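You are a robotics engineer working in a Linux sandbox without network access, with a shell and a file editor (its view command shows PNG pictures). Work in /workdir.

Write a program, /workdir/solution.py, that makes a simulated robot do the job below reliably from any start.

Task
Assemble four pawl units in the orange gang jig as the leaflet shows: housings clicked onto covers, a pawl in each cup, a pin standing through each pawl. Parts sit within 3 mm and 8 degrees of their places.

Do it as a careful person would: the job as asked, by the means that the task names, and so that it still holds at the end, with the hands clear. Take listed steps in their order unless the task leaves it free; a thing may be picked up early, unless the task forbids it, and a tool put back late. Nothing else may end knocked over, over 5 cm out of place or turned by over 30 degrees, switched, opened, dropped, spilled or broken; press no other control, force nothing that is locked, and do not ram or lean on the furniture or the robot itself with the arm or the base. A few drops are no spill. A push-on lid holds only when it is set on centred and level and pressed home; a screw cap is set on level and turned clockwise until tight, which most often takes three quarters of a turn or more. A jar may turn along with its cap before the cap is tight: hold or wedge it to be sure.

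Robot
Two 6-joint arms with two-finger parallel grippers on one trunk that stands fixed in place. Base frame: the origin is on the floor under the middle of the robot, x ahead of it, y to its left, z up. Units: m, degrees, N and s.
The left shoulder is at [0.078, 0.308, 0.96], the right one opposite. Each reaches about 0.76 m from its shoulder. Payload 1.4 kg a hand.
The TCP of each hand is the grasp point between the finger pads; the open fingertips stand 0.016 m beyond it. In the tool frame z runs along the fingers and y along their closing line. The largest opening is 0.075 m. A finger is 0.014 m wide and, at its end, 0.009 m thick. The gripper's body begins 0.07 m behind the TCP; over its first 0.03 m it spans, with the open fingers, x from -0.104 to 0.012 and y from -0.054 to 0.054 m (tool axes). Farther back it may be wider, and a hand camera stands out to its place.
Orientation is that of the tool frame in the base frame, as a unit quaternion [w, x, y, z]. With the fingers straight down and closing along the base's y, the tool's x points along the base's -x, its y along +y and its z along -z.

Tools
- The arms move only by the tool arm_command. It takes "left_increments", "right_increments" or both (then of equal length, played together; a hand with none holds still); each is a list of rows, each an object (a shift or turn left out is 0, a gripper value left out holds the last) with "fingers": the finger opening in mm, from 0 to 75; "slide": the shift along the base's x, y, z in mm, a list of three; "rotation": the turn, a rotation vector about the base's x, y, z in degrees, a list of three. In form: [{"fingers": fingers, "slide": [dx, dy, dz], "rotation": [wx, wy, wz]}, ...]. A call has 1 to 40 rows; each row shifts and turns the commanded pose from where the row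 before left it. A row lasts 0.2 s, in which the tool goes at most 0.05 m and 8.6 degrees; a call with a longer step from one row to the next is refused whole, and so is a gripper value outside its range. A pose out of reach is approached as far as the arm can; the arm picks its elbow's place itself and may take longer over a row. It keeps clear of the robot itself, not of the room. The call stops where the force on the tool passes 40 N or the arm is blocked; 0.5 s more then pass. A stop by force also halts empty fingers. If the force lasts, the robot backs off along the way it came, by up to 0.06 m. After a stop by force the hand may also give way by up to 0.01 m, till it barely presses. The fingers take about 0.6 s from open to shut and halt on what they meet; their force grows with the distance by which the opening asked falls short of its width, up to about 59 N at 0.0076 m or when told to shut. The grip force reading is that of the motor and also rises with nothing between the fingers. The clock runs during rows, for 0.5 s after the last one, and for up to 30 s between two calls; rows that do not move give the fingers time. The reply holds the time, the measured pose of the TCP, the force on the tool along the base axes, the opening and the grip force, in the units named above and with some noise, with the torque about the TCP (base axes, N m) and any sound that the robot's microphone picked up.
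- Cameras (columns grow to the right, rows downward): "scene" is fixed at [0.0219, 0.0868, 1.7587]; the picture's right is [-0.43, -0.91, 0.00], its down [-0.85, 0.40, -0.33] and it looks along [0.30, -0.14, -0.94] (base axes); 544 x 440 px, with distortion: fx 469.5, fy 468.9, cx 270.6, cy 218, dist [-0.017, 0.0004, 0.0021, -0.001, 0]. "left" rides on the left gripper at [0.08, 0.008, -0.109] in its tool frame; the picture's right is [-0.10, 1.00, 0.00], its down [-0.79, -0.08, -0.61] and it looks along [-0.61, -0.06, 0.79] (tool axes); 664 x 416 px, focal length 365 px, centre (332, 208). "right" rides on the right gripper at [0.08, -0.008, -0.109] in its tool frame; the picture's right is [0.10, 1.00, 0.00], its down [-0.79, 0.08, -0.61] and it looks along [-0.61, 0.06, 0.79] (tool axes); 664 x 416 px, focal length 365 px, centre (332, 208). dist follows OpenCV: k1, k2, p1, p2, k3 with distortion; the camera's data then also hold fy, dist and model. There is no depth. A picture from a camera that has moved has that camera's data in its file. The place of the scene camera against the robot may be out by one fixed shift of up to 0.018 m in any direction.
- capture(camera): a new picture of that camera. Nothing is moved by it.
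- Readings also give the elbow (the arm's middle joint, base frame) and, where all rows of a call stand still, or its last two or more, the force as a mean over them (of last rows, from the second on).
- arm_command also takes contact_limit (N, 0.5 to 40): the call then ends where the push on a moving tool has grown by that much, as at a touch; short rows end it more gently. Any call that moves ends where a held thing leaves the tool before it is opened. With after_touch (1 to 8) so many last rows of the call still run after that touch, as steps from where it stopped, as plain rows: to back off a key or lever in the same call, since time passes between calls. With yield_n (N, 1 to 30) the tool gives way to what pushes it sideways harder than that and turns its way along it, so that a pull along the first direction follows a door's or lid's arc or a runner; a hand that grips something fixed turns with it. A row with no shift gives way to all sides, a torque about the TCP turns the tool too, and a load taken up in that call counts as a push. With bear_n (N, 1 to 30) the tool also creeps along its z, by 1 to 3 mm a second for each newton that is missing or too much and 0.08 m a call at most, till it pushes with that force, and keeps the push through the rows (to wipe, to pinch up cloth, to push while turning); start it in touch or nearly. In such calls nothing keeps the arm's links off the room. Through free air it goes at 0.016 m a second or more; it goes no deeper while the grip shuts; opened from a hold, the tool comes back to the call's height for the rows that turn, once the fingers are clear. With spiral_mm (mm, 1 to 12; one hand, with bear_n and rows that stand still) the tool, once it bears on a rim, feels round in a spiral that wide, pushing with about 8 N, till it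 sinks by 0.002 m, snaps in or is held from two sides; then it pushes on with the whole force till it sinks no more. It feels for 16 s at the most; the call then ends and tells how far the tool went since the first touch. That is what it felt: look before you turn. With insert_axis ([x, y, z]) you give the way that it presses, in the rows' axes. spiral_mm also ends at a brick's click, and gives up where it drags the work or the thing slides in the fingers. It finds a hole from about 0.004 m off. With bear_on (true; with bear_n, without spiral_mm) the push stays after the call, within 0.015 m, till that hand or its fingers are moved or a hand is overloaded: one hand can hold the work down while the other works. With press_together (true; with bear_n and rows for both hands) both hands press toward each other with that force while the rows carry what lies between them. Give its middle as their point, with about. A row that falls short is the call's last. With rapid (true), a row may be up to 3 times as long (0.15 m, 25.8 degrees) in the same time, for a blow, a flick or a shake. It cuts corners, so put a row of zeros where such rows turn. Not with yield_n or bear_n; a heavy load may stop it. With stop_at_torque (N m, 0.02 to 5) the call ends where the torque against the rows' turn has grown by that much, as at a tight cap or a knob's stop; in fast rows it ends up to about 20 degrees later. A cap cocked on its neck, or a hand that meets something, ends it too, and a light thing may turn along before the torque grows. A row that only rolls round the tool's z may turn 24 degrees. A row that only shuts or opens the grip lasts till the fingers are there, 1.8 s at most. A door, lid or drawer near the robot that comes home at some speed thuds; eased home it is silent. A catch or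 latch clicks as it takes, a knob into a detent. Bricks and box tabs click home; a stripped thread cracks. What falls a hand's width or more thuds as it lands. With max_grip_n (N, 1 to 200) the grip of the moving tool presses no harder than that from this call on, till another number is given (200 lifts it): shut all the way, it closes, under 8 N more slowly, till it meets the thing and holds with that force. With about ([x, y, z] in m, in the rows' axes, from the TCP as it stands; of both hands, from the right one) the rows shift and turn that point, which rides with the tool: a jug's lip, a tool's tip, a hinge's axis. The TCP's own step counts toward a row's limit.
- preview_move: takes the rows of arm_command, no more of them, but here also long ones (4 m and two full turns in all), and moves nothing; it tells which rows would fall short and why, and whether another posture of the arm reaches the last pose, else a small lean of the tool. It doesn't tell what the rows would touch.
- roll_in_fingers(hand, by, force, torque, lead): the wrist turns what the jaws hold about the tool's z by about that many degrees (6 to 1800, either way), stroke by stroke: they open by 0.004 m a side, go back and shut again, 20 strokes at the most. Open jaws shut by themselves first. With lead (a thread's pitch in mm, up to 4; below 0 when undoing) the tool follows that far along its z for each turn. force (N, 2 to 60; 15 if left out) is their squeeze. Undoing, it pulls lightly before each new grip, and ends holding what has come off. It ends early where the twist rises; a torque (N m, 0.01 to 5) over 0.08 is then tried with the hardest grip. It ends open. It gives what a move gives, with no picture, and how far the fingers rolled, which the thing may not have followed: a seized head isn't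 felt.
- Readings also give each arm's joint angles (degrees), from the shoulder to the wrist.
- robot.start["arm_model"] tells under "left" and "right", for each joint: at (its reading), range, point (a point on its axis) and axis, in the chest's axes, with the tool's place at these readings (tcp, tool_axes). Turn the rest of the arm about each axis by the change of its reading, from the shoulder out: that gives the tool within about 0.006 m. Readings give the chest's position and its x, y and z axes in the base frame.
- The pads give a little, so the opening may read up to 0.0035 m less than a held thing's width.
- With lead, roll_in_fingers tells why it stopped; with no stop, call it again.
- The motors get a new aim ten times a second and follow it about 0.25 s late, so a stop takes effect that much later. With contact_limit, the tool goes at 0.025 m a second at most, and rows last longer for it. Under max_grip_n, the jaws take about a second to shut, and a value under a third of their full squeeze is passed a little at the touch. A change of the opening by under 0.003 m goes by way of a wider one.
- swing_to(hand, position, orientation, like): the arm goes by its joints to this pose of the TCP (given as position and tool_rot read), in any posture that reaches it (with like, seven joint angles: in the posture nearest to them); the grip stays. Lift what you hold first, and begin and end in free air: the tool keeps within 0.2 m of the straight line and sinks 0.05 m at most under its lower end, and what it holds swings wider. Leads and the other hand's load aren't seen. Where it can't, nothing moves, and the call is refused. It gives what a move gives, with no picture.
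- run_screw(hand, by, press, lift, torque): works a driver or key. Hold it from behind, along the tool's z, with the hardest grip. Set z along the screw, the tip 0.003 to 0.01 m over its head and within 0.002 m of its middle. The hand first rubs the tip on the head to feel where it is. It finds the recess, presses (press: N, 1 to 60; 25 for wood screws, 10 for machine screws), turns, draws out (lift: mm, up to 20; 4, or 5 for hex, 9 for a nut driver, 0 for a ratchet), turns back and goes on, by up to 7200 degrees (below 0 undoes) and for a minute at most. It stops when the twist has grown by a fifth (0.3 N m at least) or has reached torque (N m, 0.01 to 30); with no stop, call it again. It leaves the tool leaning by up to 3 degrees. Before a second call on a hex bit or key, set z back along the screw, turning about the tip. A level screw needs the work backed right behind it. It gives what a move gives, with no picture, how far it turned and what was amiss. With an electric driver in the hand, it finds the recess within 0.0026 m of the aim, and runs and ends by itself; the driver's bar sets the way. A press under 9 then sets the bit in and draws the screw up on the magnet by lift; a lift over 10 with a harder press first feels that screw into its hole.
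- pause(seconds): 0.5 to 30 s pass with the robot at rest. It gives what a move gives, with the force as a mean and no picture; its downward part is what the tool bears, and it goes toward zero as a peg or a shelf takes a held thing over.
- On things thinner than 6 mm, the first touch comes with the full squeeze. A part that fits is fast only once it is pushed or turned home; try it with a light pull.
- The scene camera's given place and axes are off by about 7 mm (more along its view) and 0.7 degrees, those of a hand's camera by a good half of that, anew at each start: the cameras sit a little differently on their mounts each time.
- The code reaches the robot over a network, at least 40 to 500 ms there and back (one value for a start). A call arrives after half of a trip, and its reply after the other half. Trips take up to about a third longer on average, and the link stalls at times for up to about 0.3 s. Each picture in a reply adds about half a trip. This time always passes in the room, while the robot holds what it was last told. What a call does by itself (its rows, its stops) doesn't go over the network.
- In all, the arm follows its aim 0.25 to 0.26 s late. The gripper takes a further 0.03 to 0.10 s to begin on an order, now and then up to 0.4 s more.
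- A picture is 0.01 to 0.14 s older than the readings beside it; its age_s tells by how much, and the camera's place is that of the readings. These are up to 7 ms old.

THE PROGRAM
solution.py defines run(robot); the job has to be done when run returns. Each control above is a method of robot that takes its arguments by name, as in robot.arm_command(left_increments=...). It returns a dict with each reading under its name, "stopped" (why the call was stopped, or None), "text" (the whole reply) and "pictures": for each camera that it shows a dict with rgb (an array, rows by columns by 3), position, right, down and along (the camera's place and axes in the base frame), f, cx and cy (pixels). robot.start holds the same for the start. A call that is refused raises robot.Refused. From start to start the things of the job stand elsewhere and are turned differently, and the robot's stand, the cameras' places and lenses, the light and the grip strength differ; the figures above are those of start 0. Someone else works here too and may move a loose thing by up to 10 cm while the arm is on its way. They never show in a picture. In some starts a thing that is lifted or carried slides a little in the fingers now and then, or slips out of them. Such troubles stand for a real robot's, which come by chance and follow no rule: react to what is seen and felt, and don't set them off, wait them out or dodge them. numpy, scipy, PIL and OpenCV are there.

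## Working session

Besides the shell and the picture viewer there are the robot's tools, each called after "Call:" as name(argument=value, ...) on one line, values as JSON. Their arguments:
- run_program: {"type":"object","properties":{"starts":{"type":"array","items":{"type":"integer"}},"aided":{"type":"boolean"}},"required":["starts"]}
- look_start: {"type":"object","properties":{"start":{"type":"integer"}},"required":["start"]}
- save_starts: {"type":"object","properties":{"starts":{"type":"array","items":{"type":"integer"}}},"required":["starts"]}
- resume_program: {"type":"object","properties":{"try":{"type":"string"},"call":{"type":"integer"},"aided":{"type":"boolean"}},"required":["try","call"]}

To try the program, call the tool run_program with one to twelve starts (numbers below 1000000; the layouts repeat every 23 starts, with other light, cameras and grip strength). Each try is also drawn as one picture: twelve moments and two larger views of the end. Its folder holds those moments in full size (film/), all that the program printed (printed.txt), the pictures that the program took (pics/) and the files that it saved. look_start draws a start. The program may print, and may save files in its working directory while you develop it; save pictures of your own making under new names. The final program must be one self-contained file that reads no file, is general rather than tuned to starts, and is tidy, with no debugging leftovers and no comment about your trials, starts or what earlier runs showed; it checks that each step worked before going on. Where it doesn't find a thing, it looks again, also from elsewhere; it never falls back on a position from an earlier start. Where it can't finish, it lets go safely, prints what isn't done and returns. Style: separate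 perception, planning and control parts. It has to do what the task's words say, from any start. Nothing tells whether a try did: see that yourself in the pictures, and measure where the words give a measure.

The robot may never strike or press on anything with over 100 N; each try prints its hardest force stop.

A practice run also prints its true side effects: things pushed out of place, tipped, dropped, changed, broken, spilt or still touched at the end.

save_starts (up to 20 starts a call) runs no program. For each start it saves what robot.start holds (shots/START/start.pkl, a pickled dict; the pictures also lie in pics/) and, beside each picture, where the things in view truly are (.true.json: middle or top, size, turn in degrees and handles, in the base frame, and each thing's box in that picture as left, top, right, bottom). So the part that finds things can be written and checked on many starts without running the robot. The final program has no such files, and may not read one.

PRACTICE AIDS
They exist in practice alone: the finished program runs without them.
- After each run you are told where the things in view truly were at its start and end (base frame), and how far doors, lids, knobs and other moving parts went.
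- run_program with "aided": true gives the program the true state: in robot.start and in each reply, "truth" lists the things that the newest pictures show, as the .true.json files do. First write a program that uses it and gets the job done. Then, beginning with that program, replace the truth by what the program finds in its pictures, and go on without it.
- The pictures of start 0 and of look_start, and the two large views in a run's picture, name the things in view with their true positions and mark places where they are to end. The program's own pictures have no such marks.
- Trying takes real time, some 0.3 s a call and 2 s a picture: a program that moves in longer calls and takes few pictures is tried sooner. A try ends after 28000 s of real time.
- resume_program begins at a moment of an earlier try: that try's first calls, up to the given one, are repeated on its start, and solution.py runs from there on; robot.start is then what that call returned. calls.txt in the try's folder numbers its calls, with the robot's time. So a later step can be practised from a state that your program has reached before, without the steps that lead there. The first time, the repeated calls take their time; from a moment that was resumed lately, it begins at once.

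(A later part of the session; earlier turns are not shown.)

View /workdir/tmp/m1.png

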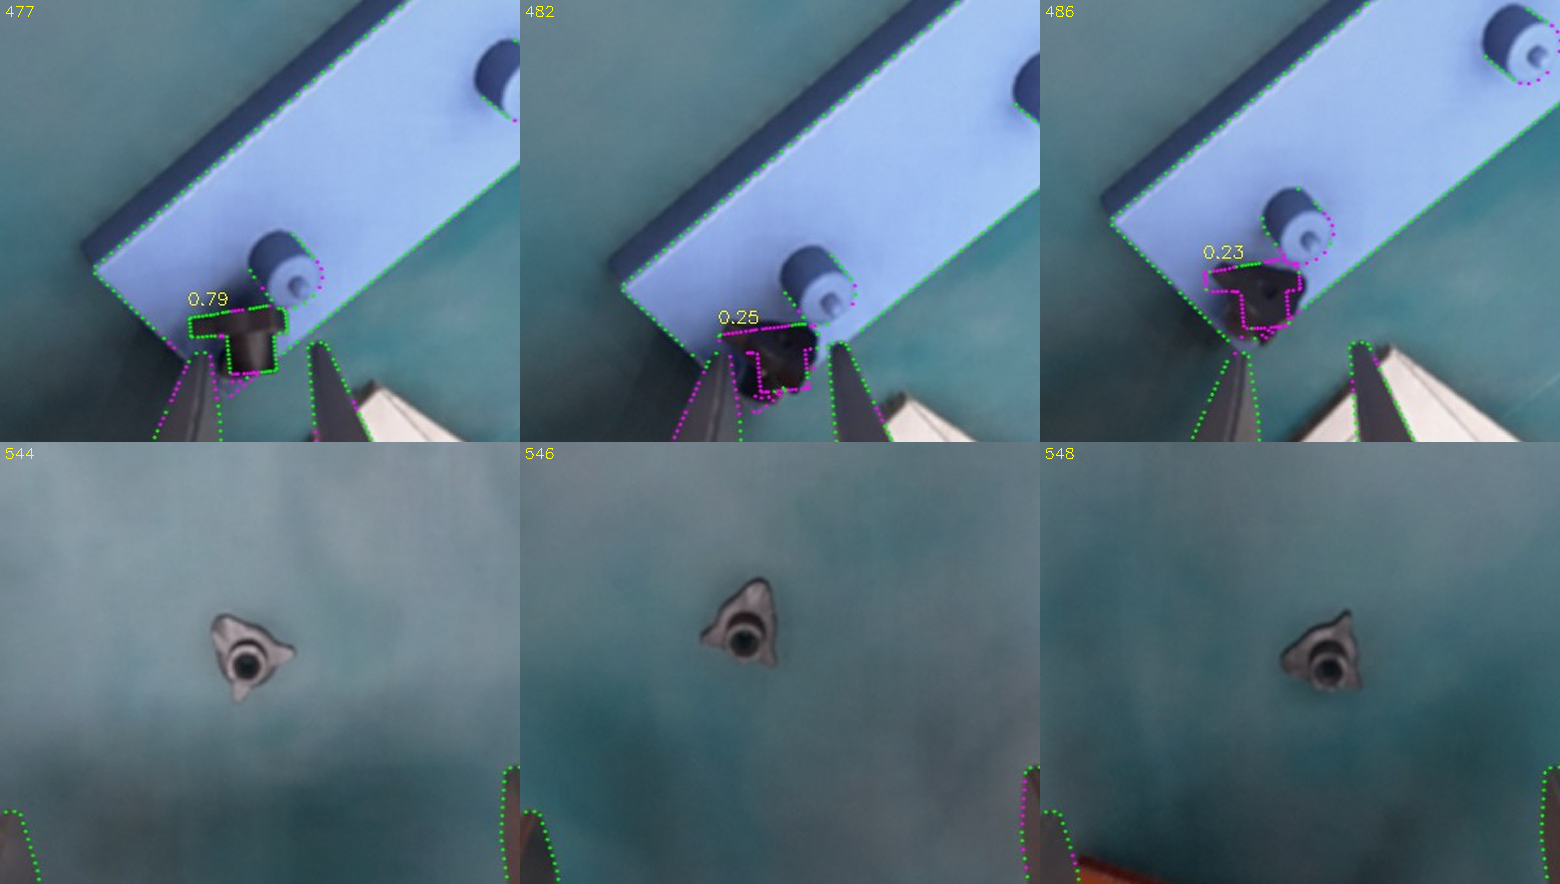

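View /workdir/tmp/m.png

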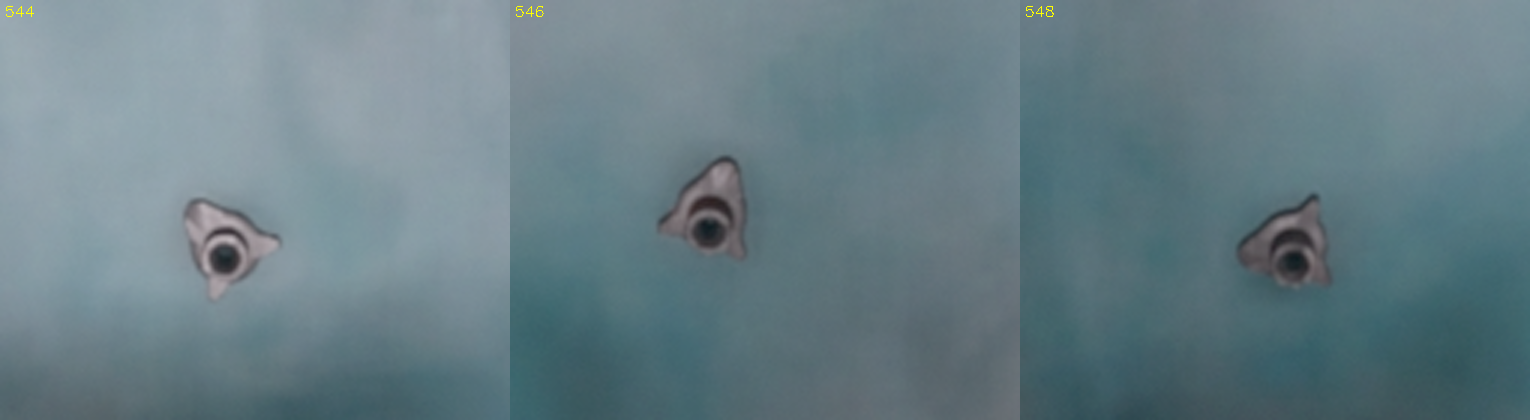

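```bash
cd /workdir; wc -l src/*.py; cat src/f_small.py
```

```text
   123 src/a_head.py
   163 src/b_shape.py
   244 src/c_models.py
   494 src/d_track.py
   310 src/e_scene.py
   139 src/f_small.py
   499 src/g_plan.py
   229 src/h_arm.py
   130 src/i_job.py
   221 src/j_hands.py
   270 src/k_job.py
  2822 total


def dark_spots(scene, views, centre, reach):
    """Points around `centre` that look dark in every view that shows them, likeliest first."""
    points = np.stack(np.meshgrid(*(centre[k] + np.arange(-reach, reach, 2.0) for k in (0, 1)),
                                  centre[2] + np.arange(-6, 11, 4), indexing="ij"), -1)
    points = points.reshape(len(points), -1, 3)
    votes, count = 0, 0
    for view in views:
        pixels = view.project(points)
        seen = view.shows(pixels)
        votes = votes + seen * np.log(sample(cv2.GaussianBlur(view.material("grey"), (0, 0), 5), pixels) + 0.05)
        count = count + seen
    darkness = np.exp(votes / np.maximum(count, 1)) * (count >= 2)
    points, darkness = points[darkness > 0.45], darkness[darkness > 0.45]
    for body in scene.standing():
        local = apply(inv(body.pose), points)
        if body.kind in ("strip", "rack"):
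            darkness[np.hypot(local[:, 0] - BOLT[0], np.abs(local[:, 1]) - BOLT[1]) < 5] = 0
        else:
            distances = body.shape.distance(local)
            darkness *= (distances > (5 if body.kind == "pawl" else 1)) * np.where(distances < 12, 0.6, 1)
    while darkness.any():
        spot = points[darkness.argmax()]
        darkness[np.linalg.norm(points - spot, axis=1) < 9] = 0
        yield spot


def tangent_planes(view, spot):
    """Outward normals of the planes through the camera that touch the dark blob at a spot."""
    centre, radius = view.project(spot), 14 * view.focal / apply(inv(view.pose), spot)[2]
    rows, columns = np.indices(view.clear.shape)
    near = np.hypot(columns - centre[0], rows - centre[1]) < radius
    labels = ndimage.label(near & view.clear & (view.material("grey") > 0.5))[0]
    label = view.shows(centre) and labels[int(centre[1]), int(centre[0])]
    if not label:
        return np.zeros((0, 3))
    blob, directions = np.argwhere(labels == label)[:, ::-1], circle(0, 0, 1)
    touches = blob[(blob @ directions.T).argmax(0)] + 0.5 * directions
    normals = np.c_[directions, -((touches - view.centre) * directions).sum(1) / view.focal]
    return unit(normals[view.shows(touches + 2 * directions)]) @ view.pose[:3, :3].T


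@functools.cache
def all_rotations():
    heights = np.linspace(1, -1, 330)
    leans = turn(UP, 2.39996 * np.arange(330)) @ turn(LEFT, np.arccos(heights))
    return (leans[:, None] @ turn(UP, np.arange(0, 360, 10) * DEG)).reshape(-1, 3, 3)


def pawl_poses(views, spot, count=7):
    """The distinct poses of a pawl whose silhouettes best fill the dark blobs at a spot."""
    planes = [tangent_planes(view, spot) for view in views]
    if sum(len(normals) > 10 for normals in planes) < 2:
        return []
    normals = np.vstack(planes)
    levels = np.concatenate([own @ (view.pose[:3, 3] - spot) for own, view in zip(planes, views)])
    rotations, corners = all_rotations(), shape_of("pawl").corners
    corners = corners[ConvexHull(corners).vertices]
    gaps = levels - functools.reduce(np.maximum, (rotations @ corner @ normals.T for corner in corners))
    rows, weights = np.c_[normals, np.ones(len(normals))], np.ones_like(gaps)
    for _ in range(3):
        normal_matrix = (weights @ (rows[:, :, None] * rows[:, None]).reshape(-1, 16)).reshape(-1, 4, 4)
        shifts = np.linalg.solve(normal_matrix + np.diag([0.01, 0.01, 0.01, 5]), ((weights * gaps) @ rows)[..., None])
        weights = 1 / (1 + (gaps - shifts[..., 0] @ rows.T) ** 2 / 0.5)
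    merit, frames = weights.mean(1), []
    while len(frames) < count and merit.max() > 0.55:
        best = merit.argmax()
        frames.append(pose(spot + shifts[best, :3, 0], rotations[best]))
        merit[(rotations * rotations[best]).sum((1, 2)) > 1 + 2 * np.cos(30 * DEG)] = 0
    return frames


def discover_pawls(scene, views, centre, reach):
    """Enters the unknown pawls that some close views show around a point."""
    if len(views) < 2:
        return []
    found = []
    for spot in itertools.islice(dark_spots(scene, views, centre, reach), 14):
        if len(scene.all("pawl")) >= len(STATIONS) or any(np.linalg.norm(p.middle - spot) < 11 for p in found):
            continue
        rough = scene.adopt(views, [("pawl", frame, spread(1, 7)) for frame in pawl_poses(views, spot)], 0.45, 100)
        if rough:
            scene.forget(rough)
            pawl = scene.adopt(views, [("pawl", rough.pose @ flat_pose(0, 0, 0, spin), spread(0.8, 7))
                                       for spin in (0, 120, 240)], 0.7, 100)
            if pawl and any(np.linalg.norm(p.middle - pawl.middle) < 6 for p in scene.all("pawl") if p is not pawl):
                scene.forget(pawl)
            elif pawl:
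                settle_flat(scene, pawl)
                found.append(pawl)
    return found


def discover_pins(scene, views):
    """Enters the unknown pins that some close views show standing in the rack."""
    for frame in scene.one("rack").pose @ pose(grid([0], SLOTS, [RACK_FLOOR])):
        if views and all(apart(pin.pose, frame)[0] > 10 for pin in scene.all("pin")):
            scene.adopt(views, [("pin", frame, spread(0.4, (1.5, 1.5, 0)))], 0.3, 40)


def shank_shows(views, seat):
    """Whether most views show a pale streak where the shank of a seated pin leaves its pawl."""
    contrasts, axis = [], apply(seat, np.outer(np.linspace(15, 19, 5), UP))
    for view in views:
        side = unit(np.cross(axis[0] - view.pose[:3, 3], UP))
        lines = axis + np.arange(-1.2, 1.21, 0.2)[:, None, None] * side
        left, middle, right = (sample(view.cue("orange", 0.6), view.project(lines + k * side)).mean(1)
                               for k in (-2.5, 0, 2.5))
        beside = np.maximum(left, right)
        contrasts.append(((middle - beside) / (middle + beside + 30)).max())
    return np.median(contrasts or [0]) > 0.16


def dropped_poses(kind, relative):
    """Groups of guesses, likelier first, at how a part has come to rest that was let go at a pose from its seat."""
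    x, y, yaw = *relative[:2, 3], yaw_of(relative)
    leans = [turn(UP, way * DEG) @ turn(LEFT, lean * DEG) @ turn(UP, (yaw - way) * DEG)
             for way, lean in grid(range(0, 360, 30), (16, 33))]
    if kind == "pawl":
        corners = shape_of(kind).corners
        return ([flat_pose(x / 2, y / 2, 0, yaw + spin) for spin in (0, -14, 14)],
                [flat_pose(0, 0, 0, yaw + spin) for spin in range(0, 360, 20)]
                + [pose(-2 * lean[:, 2] * (1, 1, 0) - (corners @ lean[2]).min() * UP, lean) for lean in leans])
    if kind == "pin":
        floor = SEATS["pawl"] - SEATS["pin"]
        return ([np.eye(4), flat_pose(x, y, floor)],
                [pose(floor * UP - 6 * lean[:, 2] * (1, 1, 0), lean) for lean in leans])
    return ([relative, np.eye(4)],
            [flat_pose(x, y, z, yaw + spin) for z, spin in grid((0, 6, 12, 20), (-12, 0, 12))])


def settle_flat(scene, body):
    """Takes a body that looks nearly level to be level, and one that is nearly on the table to be on it."""
    if tilt_of(body.pose) < 9:
        up = body.pose[2, :3]
        scene.belief.measure([body], np.eye(6)[3:5], np.cross(UP, up)[:2], np.full(2, DEG))
        if abs(body.pose[2, 3]) < 2:
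            scene.belief.measure([body], np.r_[up, 0, 0, 0][None], -body.pose[2:3, 3], [0.15])
```

```bash
cd /workdir; cat src/i_job.py
```

```text
class Lookout:
    """Takes the cameras to where they are needed, and finds things."""

    # The hand's yaw and tilt for a series of pictures from different directions.
    ANGLES = ((0, -10), (50, 10), (-50, 10), (0, 25), (85, -5), (-85, -5), (25, 0))

    def __init__(self, robot):
        self.scene = Scene(robot.start)
        self.arms = {side: Arm(robot, self.scene, side) for side in SIDES}
        self.leads, self.rounds = collections.defaultdict(list), 0

    def use(self, side):
        """An arm, once the other one is out of its way."""
        for other in self.arms.values():
            if other.side != side:
                other.park()
        return self.arms[side]

    def view(self, target, distance, **wishes):
        """A picture of a point, by whichever arm can take it best; None if neither can."""
        plans = {side: plan_view(self.scene, rig, target, distance, **wishes) for side, rig in self.scene.rigs.items()}
        side = min(plans, key=lambda side: plans[side][0] + 3 * self.arms[side].parked
                   - self.scene.rigs[side].outward * target[1] / 100)
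        return self.view_from(side, plans[side][1])

    def view_from(self, side, tool):
        if tool is None:
            return None
        arm = self.use(side)
        if plan_transit(self.scene, arm.rig, tool) is None:
            return None
        arm.travel(tool, fingers=75)
        return arm.look()

    def close_views(self, target, distance, count, first=0):
        """Pictures of a point from several directions."""
        views = []
        for yaw, tilt in np.roll(self.ANGLES, -first, 0)[:count]:
            seen_along = [unit(target - view.pose[:3, 3]) for view in views]
            views += filter(None, [self.view(target, distance, yaw=yaw, tilt=tilt, avoid=seen_along)])
        return views

    def lacks(self, *kinds):
        return any(len(self.scene.all(kind)) < (len(STATIONS) if kind in PARTS else 1) for kind in kinds)

    def sweep(self, places, distance, yaw=0, kinds=None):
        """Looks at places (x, y to the arm's own side) with each arm; given kinds, only while one is lacking."""
        for side, rig in self.scene.rigs.items():
            for x, y in places:
                if kinds is None or self.lacks(*kinds):
                    target = np.array([x, rig.outward * y, 0])
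                    view = self.view_from(side, plan_view(self.scene, rig, target, distance, rig.outward * yaw)[1])
                    if view:
                        discover(self.scene, view)

    def survey(self):
        """Finds the fixtures, covers and housings, and notes where the small parts should be."""
        scene = self.scene
        for arm in self.arms.values():
            discover(scene, arm.look())
        self.sweep(((340, 380), (340, 60), (480, 120), (500, 380), (660, 330), (660, 60)), 340)
        if not scene.one("leaflet"):
            discover_leaflet(scene, scene.views)
        self.search_bench("jig", "strip", "rack", "cover", "housing")
        if self.lacks("jig", "strip", "rack"):
            raise Trouble("the jig, the pawls' strip or the pins' rack was not found")
        self.leads["pawl"] = [apply(scene.one("strip").pose, (-5, y, 10)) for y in (-40, 40)]
        for y in SLOTS:
            scene.put_on(Body("pin", None), scene.one("rack"), flat_pose(0, y, RACK_FLOOR), spread(0.3, (1.5, 1.5, 0)))

    def search_bench(self, *kinds):
        for yaw in (-40, 40):
            self.sweep(grid((300, 450, 600, 740), (0, 220, 440)), 280, yaw + 15 * (self.rounds % 3), kinds)

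    def search_pawls(self, place, reach):
        """Finds the pawls around a place; one that shows poorly and off to the side gets pictures of its own."""
        views = self.close_views(place, 185, 3, self.rounds)
        for pawl in discover_pawls(self.scene, views, place, reach):
            if views[-1].scores[pawl][0] < 0.85 and np.linalg.norm(pawl.middle - place) > 30:
                self.scene.forget(pawl)
                self.search_pawls(pawl.middle, 15)

    def search_around(self, kind, place):
        if kind == "pawl":
            self.search_pawls(place, 110)
        elif kind == "pin":
            discover_pins(self.scene, self.close_views(place, 185, 2, self.rounds))
        else:
            for yaw, tilt in np.roll(self.ANGLES, -self.rounds, 0)[:3]:
                view = self.lacks(kind) and self.view(place * (1, 1, 0), 300, yaw=yaw, tilt=tilt)
                if view:
                    discover(self.scene, view)

    def search(self, kind, widely):
        """Looks for the unknown parts of a kind where they were last seen or should be, or else all over."""
        leads, self.leads[kind] = self.leads[kind], []
        for place in leads:
            if self.lacks(kind):
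                self.search_around(kind, place)
        if not (widely and self.lacks(kind)):
            return
        self.rounds += 1
        if kind == "pawl":
            strip, jig = self.scene.one("strip"), self.scene.one("jig")
            places = [*grid(range(290, 720, 140), range(-420, 600, 140), [10]), jig.pose[:3, 3] + 26 * UP]
            places.sort(key=lambda place: np.linalg.norm(place - [strip.middle, *leads][-1]))
            for place in [*leads, *apply(strip.pose, grid([0], SLOTS, [10])), *places]:
                if self.lacks(kind):
                    self.search_around(kind, place)
        elif kind == "pin":
            for place in apply(self.scene.one("rack").pose, grid([0], SLOTS, [20])):
                if self.lacks(kind):
                    self.search_around(kind, place)
        else:
            self.search_bench(kind)

    def lose(self, part):
        """Forgets a part, and notes where to look for it."""
        self.leads[part.kind].append(part.middle if part.middle[2] < 70 else part.middle * (1, 1, 0) + 10 * UP)
        self.scene.forget(part)

    def check_doubts(self):
        """Has a good look at each loose part that the latest pictures did not show where it was."""
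        for part in [part for part in self.scene.standing() if part.missable and part.misses > 1]:
            views = self.close_views(part.middle, 185 if part.small else 260, 2)
            if views and not any(view.scores.get(part, (0, 0))[0] > part.least_share + 0.1 for view in views):
                self.lose(part)
            part.misses = 0
```

```bash
cd /workdir; cat src/k_job.py
```

```text
class Job:
    """Builds the units in the leaflet's order: all covers, all housings, all pawls, all pins."""

    # How high over its seat a part is lined up, how exactly, and how near to the seat it must then come down.
    ENTRIES = {"cover": (24, 1.4, 2.5), "housing": (17, 1.2, 4), "pawl": (9.5, 0.7, 1.8)}
    # How far a part may end from its seat: sideways and in height (mm), in tilt and in yaw (degrees).
    TOLERANCES = {"cover": (2.6, 1.8, 4, 6.5), "housing": (2.6, 1.5, 4, 6.5), "pawl": (2.7, 1.6, 7, 180),
                  "pin": (2.7, 2.6, 9, 180)}

    def __init__(self, robot):
        self.lookout = Lookout(robot)
        self.scene, self.handler = self.lookout.scene, Handler(self.lookout)
        self.units, self.twists = [{} for _ in STATIONS], collections.Counter()
        self.shunned = []

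    def seat(self, kind, station):
        jig = self.scene.one("jig").pose
        if kind in ("cover", "housing"):
            return jig @ flat_pose(*STATIONS[station], SEATS[kind])
        housing = self.units[station]["housing"].pose
        return housing @ flat_pose(*CUP, SEATS[kind], yaw_of(inv(housing) @ jig) / 2)

    def sits_well(self, part, station):
        offset = inv(self.seat(part.kind, station)) @ part.pose
        errors = np.hypot(*offset[:2, 3]), offset[2, 3], tilt_of(offset), yaw_of(offset)
        return np.all(np.abs(errors) <= self.TOLERANCES[part.kind])

    def open_stations(self, kind):
        """The stations that are ready for a part of this kind."""
        return [station for station, unit in enumerate(self.units) if set(unit) == set(PARTS[:PARTS.index(kind)])]

    def free_stations(self, kind, own=None):
        """The open stations at which no loose part of this kind lies, other than one's `own`."""
        others = [part for part in self.loose(kind) if part is not own]
        return [station for station in self.open_stations(kind)
                if all(apart(other.pose, self.seat(kind, station))[0] > 30 for other in others)]

    def crooked_stations(self):
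        """The stations whose pawl is turned too far from the jig or its housing; it turns more exactly on its pin."""
        def crooked(unit):
            turns = [yaw_of(inv(body.pose) @ unit["pawl"].pose) for body in (self.scene.one("jig"), unit["housing"])]
            return np.abs(turns).max() > max(6.3 if "pin" in unit else 15, np.ptp(turns) / 2 + 2.5)

        return [station for station, unit in enumerate(self.units) if "pawl" in unit and crooked(unit)]

    def loose(self, kind):
        return [part for part in self.scene.all(kind) if part.loose]

    def goals(self, part):
        """The ways to leave a part at a free station: (station, pose from the seat), pose and cost of each."""
        ways = [(np.eye(4), 0)]
        if part.kind == "pawl":
            ways = [(pose(drop * UP), (drop / 2.5) ** 2) for drop in (1, 1.8, 2.6, 3.4, 4.2)]
        elif part.kind == "pin":
            ways = [(flat_pose(0, 0, 0, yaw), 0) for yaw in range(0, 360, 15)]
        rows = [((station, way), self.seat(part.kind, station) @ way, cost)
                for station in self.free_stations(part.kind, part) for way, cost in ways]
        return [np.array([row[k] for row in rows], object if k == 0 else float) for k in range(3)]

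    def fetch(self, kind):
        """Takes up a loose part and returns the arm and the planned move, or else shoves one to a better place."""
        jig = self.scene.one("jig")
        parts = sorted(self.loose(kind), key=lambda part: (part.middle[2] < 30, tilt_of(part.pose) > 12,
                                                           np.linalg.norm(part.middle - jig.middle)))
        for part in parts:
            _, places, costs = self.goals(part)
            move = len(places) and plan_move(self.scene, part, places, costs, self.shunned)
            if move:
                self.shunned.append((move.side, part.pose @ move.grasp.pose))
                return self.handler.pick(part, move, lambda rig: not move.direct or plan_release(
                    self.scene, rig, places, costs) is not None), move
        for part in parts:
            stroke = kind != "pin" and (plan_shove if part.small else plan_drag)(self.scene, part, self.shunned)
            if stroke:
                self.shunned.append((stroke.side, stroke.start))
                return self.handler.shove(part, stroke)
        raise Trouble("no %s can be picked up" % kind)

    def set_down(self, arm, wanted=None):
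        """Leaves the load at a place on the way, or at any spare place."""
        part, place = arm.rig.held, plan_set_down(self.scene, arm.rig, wanted)
        if place is None:
            raise Trouble("there is no place to leave the %s" % part.kind)
        self.handler.lower(arm, lambda: place, *((13, 0.8, 3) if part.kind == "pin" else (6, 2.5, 4)), tries=3)
        self.handler.release(arm, stroke_after(place))
        if part.kind == "pawl":
            self.lookout.lose(part)
        else:
            arm.look()

    def insert(self, arm, station, way):
        """Brings the load into its seat; returns whether it got there."""
        kind, unit, snaps = arm.rig.held.kind, self.units[station], arm.snaps

        def place():
            return self.seat(kind, station) @ way

        if kind == "pin":
            return self.handler.thread(arm, place, unit["pawl"], unit["housing"])
        entry, across, play = self.ENTRIES[kind]
        for _ in range(3):
            if not self.handler.lower(arm, place, entry - way[2, 3], across, play, list(unit.values())[-1:]):
                return False
            if kind == "housing":
                self.handler.press(arm)
            if kind != "housing" or arm.snaps > snaps:
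                return True
            self.handler.lift(arm, entry)
            self.handler.watch(arm, unit.values(), 1)
        return False

    def deliver(self, arm, move):
        part = arm.rig.held
        labels, places, costs = self.goals(part)
        index = plan_release(self.scene, arm.rig, places, costs) if move.direct else None
        if index is None:
            return self.set_down(arm, None if move.direct else move.goal)
        station, way = labels[index]
        if not self.insert(arm, station, way):
            raise Trouble("a %s did not go into its place" % part.kind)
        self.handler.release(arm)
        self.units[station][part.kind] = part
        self.examine(station, ["pin", "pawl"] if part.kind == "pin" else [part.kind], arm)

    def find_again(self, kind, station, dropped, views):
        """Finds a part afresh near its seat, in the given pictures and in more from other sides; else None."""
        small = shape_of(kind).small
        noise = spread(0.7, (2, 2, 6)) if small else spread(1.5, 3)
        for count, group in zip((3, 5), dropped_poses(kind, dropped)):
            if small and len(views) < count:
                target = apply(self.seat(kind, station), 12 * UP)
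                views += self.lookout.close_views(target, 165, count - len(views), len(views))
            seat = self.seat(kind, station)
            found = views and self.scene.adopt(views, [(kind, seat @ guess, noise) for guess in group],
                                               *((0.68, 40) if kind == "pin" else (0.55, 60)))
            if not found and kind == "pin" and shank_shows(views, seat):
                found = Body(kind, seat)
                self.scene.put(found, seat, noise)
            if found:
                return found
        return None

    def enter(self, part, station):
        """Counts a part to its unit if it sits well. A pawl does however it is turned, and always under a pin."""
        unit = self.units[station]
        if "pin" in unit or self.sits_well(part, station):
            unit[part.kind], part.loose = part, False
            unit["cover"].buried = "housing" in unit

    def examine(self, station, kinds, arm=None):
        """Checks a station's topmost parts, first with the arm that has just let go there."""
        unit, views = self.units[station], []
        for kind in kinds:
            part = unit.pop(kind)
            dropped = inv(self.seat(kind, station)) @ part.pose
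            self.scene.forget(part)
            if arm and not views:
                views.append(self.handler.watch(arm, [body for body in unit.values() if not body.buried], 1))
            found = self.find_again(kind, station, dropped, views)
            if "pin" in unit and not found:
                found = part
                self.scene.put(part, self.seat(kind, station) @ dropped, spread(0.7, 3))
            if found:
                self.enter(found, station)
            else:
                self.lookout.leads[kind].append(self.seat(kind, station)[:3, 3])
        for kind in set(kinds) - set(unit):
            raise Trouble("a %s does not sit well" % kind)

    def twist(self, station):
        """Turns a pawl right in its cup."""
        pawl = self.units[station]["pawl"]
        self.twists[station] += 1
        start, angle = raised(pawl.pose, 1), np.clip(yaw_of(inv(pawl.pose) @ self.seat("pawl", station)), -25, 25)
        move = Router(self.scene, pawl, start, [start @ flat_pose(0, 0, 0, angle)], 0, (), self.shunned).first_move()
        if not move:
            raise Trouble("a pawl cannot be turned in its cup")
        self.shunned.append((move.side, start @ move.grasp.pose))
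        self.examine(station, ["pawl"], self.handler.twist(pawl, move, angle))

    def take_stock(self, kind):
        """Looks for what has gone astray, and all over if no part of this kind is at hand."""
        self.lookout.check_doubts()
        for station in self.free_stations("pin"):
            pin = self.lookout.lacks("pin") and self.find_again("pin", station, np.eye(4), [])
            if pin:
                self.enter(pin, station)
        for other in PARTS[:max(2, PARTS.index(kind) + 1)]:
            self.lookout.search(other, widely=other == kind and not self.loose(kind))

    def recover(self):
        """Frees both hands: a part that has slipped out is given up for lost, one that is still held is set down."""
        for arm in self.lookout.arms.values():
            rig, part = arm.rig, arm.rig.held
            if part:
                arm.command([{}] * 4)
            if part and arm.lost_hold():
                self.scene.let_go(rig, 1, 3)
                self.lookout.lose(part)
            if not rig.held and rig.tool()[2, 3] < 100:
                arm.fingers(min(75, rig.width + 6))
            if rig.tool()[2, 3] < 100:
                self.handler.lift(arm, 40)
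            if rig.held:
                self.handler.watch(arm, force=2)
                self.set_down(arm)

    def advance(self, kind):
        """Takes one step toward a part of this kind at each station; returns whether there was one to take."""
        crooked = [station for station in self.crooked_stations()
                   if self.twists[station] < (12 if "pin" in self.units[station] else 3)]
        if any(rig.held for rig in self.scene.rigs.values()):
            self.recover()
        elif crooked:
            self.twist(crooked[0])
        elif self.open_stations(kind):
            self.take_stock(kind)
            fetched = self.open_stations(kind) and self.fetch(kind)
            if fetched:
                self.deliver(*fetched)
        else:
            return False
        return True

    def repeat(self, step, tries):
        """Repeats a step while it returns true or runs into trouble, but not into the same one again and again."""
        troubles = collections.Counter()
        for _ in range(tries):
            try:
                if not step():
                    return
                troubles.clear()
            except Trouble as trouble:
                print("Trouble: %s." % trouble)
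                troubles[str(trouble)] += 1
                if step != self.recover:
                    self.repeat(self.recover, 3)
                if troubles[str(trouble)] > 3:
                    return

    def assemble(self):
        for kind in PARTS:
            self.repeat(functools.partial(self.advance, kind), 32)

    def report(self):
        for station, unit in enumerate(self.units):
            missing = [kind for kind in PARTS if kind not in unit]
            if missing:
                print("Not done: station %d lacks its %s." % (station + 1, ", ".join(missing)))
        for station in self.crooked_stations():
            print("Not done: the pawl at station %d is turned wrongly." % (station + 1))

    def run(self):
        self.repeat(self.lookout.survey, 3)
        if not self.lookout.lacks("jig", "strip", "rack"):
            self.assemble()
            for station, unit in enumerate(self.units):
                if "pin" in unit:
                    self.repeat(functools.partial(self.examine, station, ["pin", "pawl"]), 1)
            self.assemble()
        self.repeat(self.recover, 3)
        for arm in self.lookout.arms.values():
            self.repeat(arm.park, 3)
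        self.report()


def run(robot):
    Job(robot).run()
```

```bash
cd /workdir; cat src/j_hands.py
```

```text
class Handler:
    """Picks parts up and sets them down, steering by the hand's camera."""

    HOVER = {"cover": 45, "housing": 45, "pawl": 32, "pin": 32}
    GRIP = {"cover": 25, "housing": 30, "pawl": 25, "pin": 45}
    # Where a part is aimed on each try, in millimetres along and across the pads.
    SEARCH = ((0, 0), (0, 0), (0.9, 0), (-0.9, 0), (0, 0.7), (0, -0.7), (1.7, 0), (-1.7, 0), (0, 0))

    def __init__(self, lookout):
        self.lookout, self.scene = lookout, lookout.scene

    def watch(self, arm, touched=(), force=0.3):
        """Takes a picture, allowing that the load and the bodies that it may have touched have moved."""
        if arm.rig.held:
            if arm.lost_hold():
                raise Trouble("the %s has left the fingers" % arm.rig.held.kind)
            self.scene.stir(arm.rig, force * np.array([0.3, 0.1, 0.3]), force * np.array([0.5, 1.5, 0.5]))
        for body in touched:
            self.scene.belief.loosen(body, force ** 2 * spread(0.6, (1.2, 1.2, 4 if body.small else 2)))
        return arm.look()

    def steer(self, arm, wanted, point, across, along, touched=()):
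        """Brings a point of the tool to where `wanted`, the tool's pose by the newest picture, has it."""
        for _ in range(4):
            miss = apply(arm.rig.tool(), point) - apply(wanted(), point)
            if np.linalg.norm(miss[:2]) < across and abs(miss[2]) < along:
                return
            free = arm.creep(wanted(), point, 0.8 * across, 0.8 * along)
            self.watch(arm, touched)
            if not free:
                return

    def confirm(self, arm, part):
        """Takes a picture, which must show a part where it is thought to be."""
        share, length = arm.look().scores.get(part, (0, 0))
        if part.missable and share < part.least_share and length > 30:
            self.lookout.lose(part)
            raise Trouble("a %s is not where it was" % part.kind)

    def hover(self, part, move):
        """Brings the open hand over a part."""
        arm = self.lookout.use(move.side)
        arm.travel(raised(part.pose @ move.grasp.pose, self.HOVER[part.kind]), move.opening)
        self.confirm(arm, part)
        return arm

    def straddle(self, arm, part, move, across, along):
        """Lowers the open fingers round a part."""
        def grasp(lift=0):
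            return raised(part.pose @ move.grasp.pose, lift)

        arm.move(grasp(12 if part.small else 18), pace=7)
        self.confirm(arm, part)
        arm.move(grasp(3 if part.small else 1.5), pace=7)
        arm.look()
        self.steer(arm, grasp, FINGERTIP * UP, across, along)

    def grip(self, part, move, suits):
        """Closes the hand on a part, and does so again while the grip is shallow or isn't one that `suits`.

        A tipped part is kept in whatever grip it gets, since it would tumble if it were let go.
        """
        arm = self.hover(part, move)
        rig, tipped = arm.rig, tilt_of(part.pose) > 12
        for last_try in (False, False, True):
            self.straddle(arm, part, move, *((1.3, 1.0) if part.small else (1.8, 1.6)))
            arm.fingers(0, max_grip_n=self.GRIP[part.kind])
            rig.unsettle(0.3)
            if rig.width > 1 and abs(rig.width - move.grasp.width + 1) < (2.2 if part.small else 3.5):
                self.scene.grab(rig, part, move.grasp)
                arm.gripped = rig.width
                self.watch(arm)
                shortfall = -(inv(move.grasp.settled) @ tool_for(rig, np.eye(4)))[2, 3]
                if last_try or tipped or shortfall < (2 if part.small else 3.5) and suits(rig):
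                    return arm
                self.scene.let_go(rig, 0.5, 2)
            self.scene.belief.loosen(part, spread(0.7, 2))
            arm.fingers(move.opening)
        self.lookout.lose(part)
        raise Trouble("the fingers did not get hold of a %s" % part.kind)

    def twist(self, pawl, move, angle):
        """Turns a pawl where it sits."""
        arm = self.hover(pawl, move)
        self.straddle(arm, pawl, move, 0.7, 0.9)
        turned = pawl.pose @ flat_pose(0, 0, 0, angle)
        arm.carry(turned @ inv(pawl.pose) @ arm.rig.tool(), max_grip_n=self.GRIP["pawl"])
        arm.rig.unsettle(0.3)
        pawl.pose = turned
        self.lift(arm, self.HOVER["pawl"])
        return arm

    def lift(self, arm, height):
        for tool in drawn_back(arm.rig, arm.rig.tool(), (0, 5, 12, 25, 50), height)[:1]:
            arm.move(tool, pace=8)

    def pick(self, part, move, suits):
        arm = self.grip(part, move, suits)
        self.lift(arm, self.HOVER[part.kind])
        self.watch(arm)
        return arm

    def line_up(self, arm, place, across, touched):
        """Brings the load to the pose that `place` gives by the newest picture."""
        rig = arm.rig
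        if np.any(np.greater(apart(tool_for(rig, place()), rig.tool()), (30, 15))):
            arm.travel(tool_for(rig, raised(place(), 22)))
            self.watch(arm, touched)
        for _ in range(2):
            arm.move(tool_for(rig, raised(place(), 1)), pace=7)
            self.watch(arm, touched)
            if np.all(np.less(apart(tool_for(rig, place()), rig.tool()), (5, 2.5))):
                break
        self.steer(arm, lambda: tool_for(rig, place()), foot_of(rig), across, 2, touched)

    def sink(self, arm, place, across, touched):
        """Lowers the load to a pose, or till it touches, and looks."""
        rig = arm.rig
        if rig.held.small:
            arm.creep(tool_for(rig, place), foot_of(rig), across, 0.7)
        else:
            arm.move(tool_for(rig, raised(place, -1.5)), pace=4, touching=True)
        rig.unsettle(0.5)
        self.watch(arm, touched, 1)

    def aims(self, arm, tries):
        """Small shifts of a pose, one for each try."""
        for offset in self.SEARCH[:tries]:
            yield pose(arm.rig.tool()[:3, :2] @ offset * (1, 1, 0) * (1 if arm.rig.held.small else 1.5))

    def lower(self, arm, place, entry, across, play, touched=(), tries=6):
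        """Lines the load up at the height `entry` over its place, and brings it down to within `play` of that."""
        for shift in self.aims(arm, tries):
            self.line_up(arm, lambda: shift @ raised(place(), entry), across, touched)
            self.sink(arm, shift @ place(), across, touched)
            height = (load_pose(arm.rig) - place())[2, 3]
            if height < play and tilt_of(inv(place()) @ load_pose(arm.rig)) < 8:
                return True
            self.lift(arm, max(entry - height, 0) + 6)
            self.watch(arm, touched, 1)
        return False

    def thread(self, arm, place, pawl, housing):
        """Leads a pin through a pawl's bore, and with the pawl on into the hole in the cup's floor."""
        rig, mouth, touched = arm.rig, SEATS["pawl"] + PAWL_HEIGHT - SEATS["pin"], (pawl, housing)

        def bore(height):
            hub = apply(pawl.pose, PAWL_HEIGHT * UP) - place()[:3, 3]
            return pose(0.75 * hub * (1, 1, 0) + height * UP) @ place()

        def floor_hole(height):
            return raised(place(), height)

        def depth():
            return mouth - (inv(place()) @ load_pose(rig))[2, 3]

        def entered():
            return depth() > 3 and np.hypot(*(load_pose(rig) - bore(0))[:2, 3]) < 2.6

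        def sight():
            """Holds the tip on the camera's sight line to the hub, against whose dark it shows."""
            for below in (2.5, 6, -1):
                eye = inv(rig.held.pose)[:3, 3]
                self.line_up(arm, lambda: bore(mouth - below) @ pose((5 + below) * eye / eye[2]), 2.5, touched)
                if rig.held in self.scene.views[-1].scores:
                    return

        def probe(hole, start, end, along):
            self.steer(arm, lambda: tool_for(rig, shift @ hole(start)), foot_of(rig), 0.75, along, touched)
            self.sink(arm, shift @ hole(end), 0.75, touched)
            self.scene.rest_tip(pawl, (0, PAWL_HEIGHT))

        for shift in self.aims(arm, len(self.SEARCH)):
            if not entered():
                sight()
                probe(bore, mouth + 3, mouth - 5.5, 1.3)
            if entered():
                probe(floor_hole, mouth - 6, -0.8, 2.2)
                if entered() and depth() > mouth - 3:
                    return True
            arm.creep(raised(rig.tool(), depth() - (6 if entered() else -4)), foot_of(rig), 1.5, 1.2)
            self.watch(arm, touched, 1)
        return False

    def press(self, arm):
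        """Bears down on the load, and harder as long as it hasn't snapped home."""
        rest, snaps = arm.aim, arm.snaps
        for needed, depth in ((True, 13), (True, 13), (False, 12), (False, 10)):
            if needed or arm.snaps == snaps:
                arm.shift(-depth * UP, 6)
        arm.shift((rest - arm.aim)[:3, 3], 4)

    def release(self, arm, stroke=np.zeros(3)):
        """Opens the hand, and draws it up and away, after a stroke if one is given."""
        rig, part = arm.rig, arm.rig.held
        self.scene.let_go(rig, 1, 3)
        arm.fingers(release_width(rig.grasp.width) + 2 * (part.kind == "pin"))
        rig.unsettle(0.3)
        if stroke.any():
            arm.move(pose(stroke - 1.5 * UP) @ rig.tool(), pace=3, touching=True)
        self.lift(arm, self.HOVER[part.kind])

    def shove(self, part, stroke):
        arm, planned = self.lookout.use(stroke.side), part.middle

        def at(tool, lift=0):
            return pose(part.middle - planned + lift * UP) @ tool

        arm.travel(at(stroke.start, 30), 0)
        self.confirm(arm, part)
        arm.move(at(stroke.start, 3 if part.small else 7), pace=7)
        arm.look()
        self.steer(arm, lambda: at(stroke.start), stroke.edge, 2, 0.9)
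        self.lookout.lose(part)
        if part.small:
            arm.shift((stroke.end - stroke.start)[:3, 3], 8)
        else:
            arm.move(at(stroke.end, -1), pace=5, touching=True)
        self.lift(arm, 30)
```

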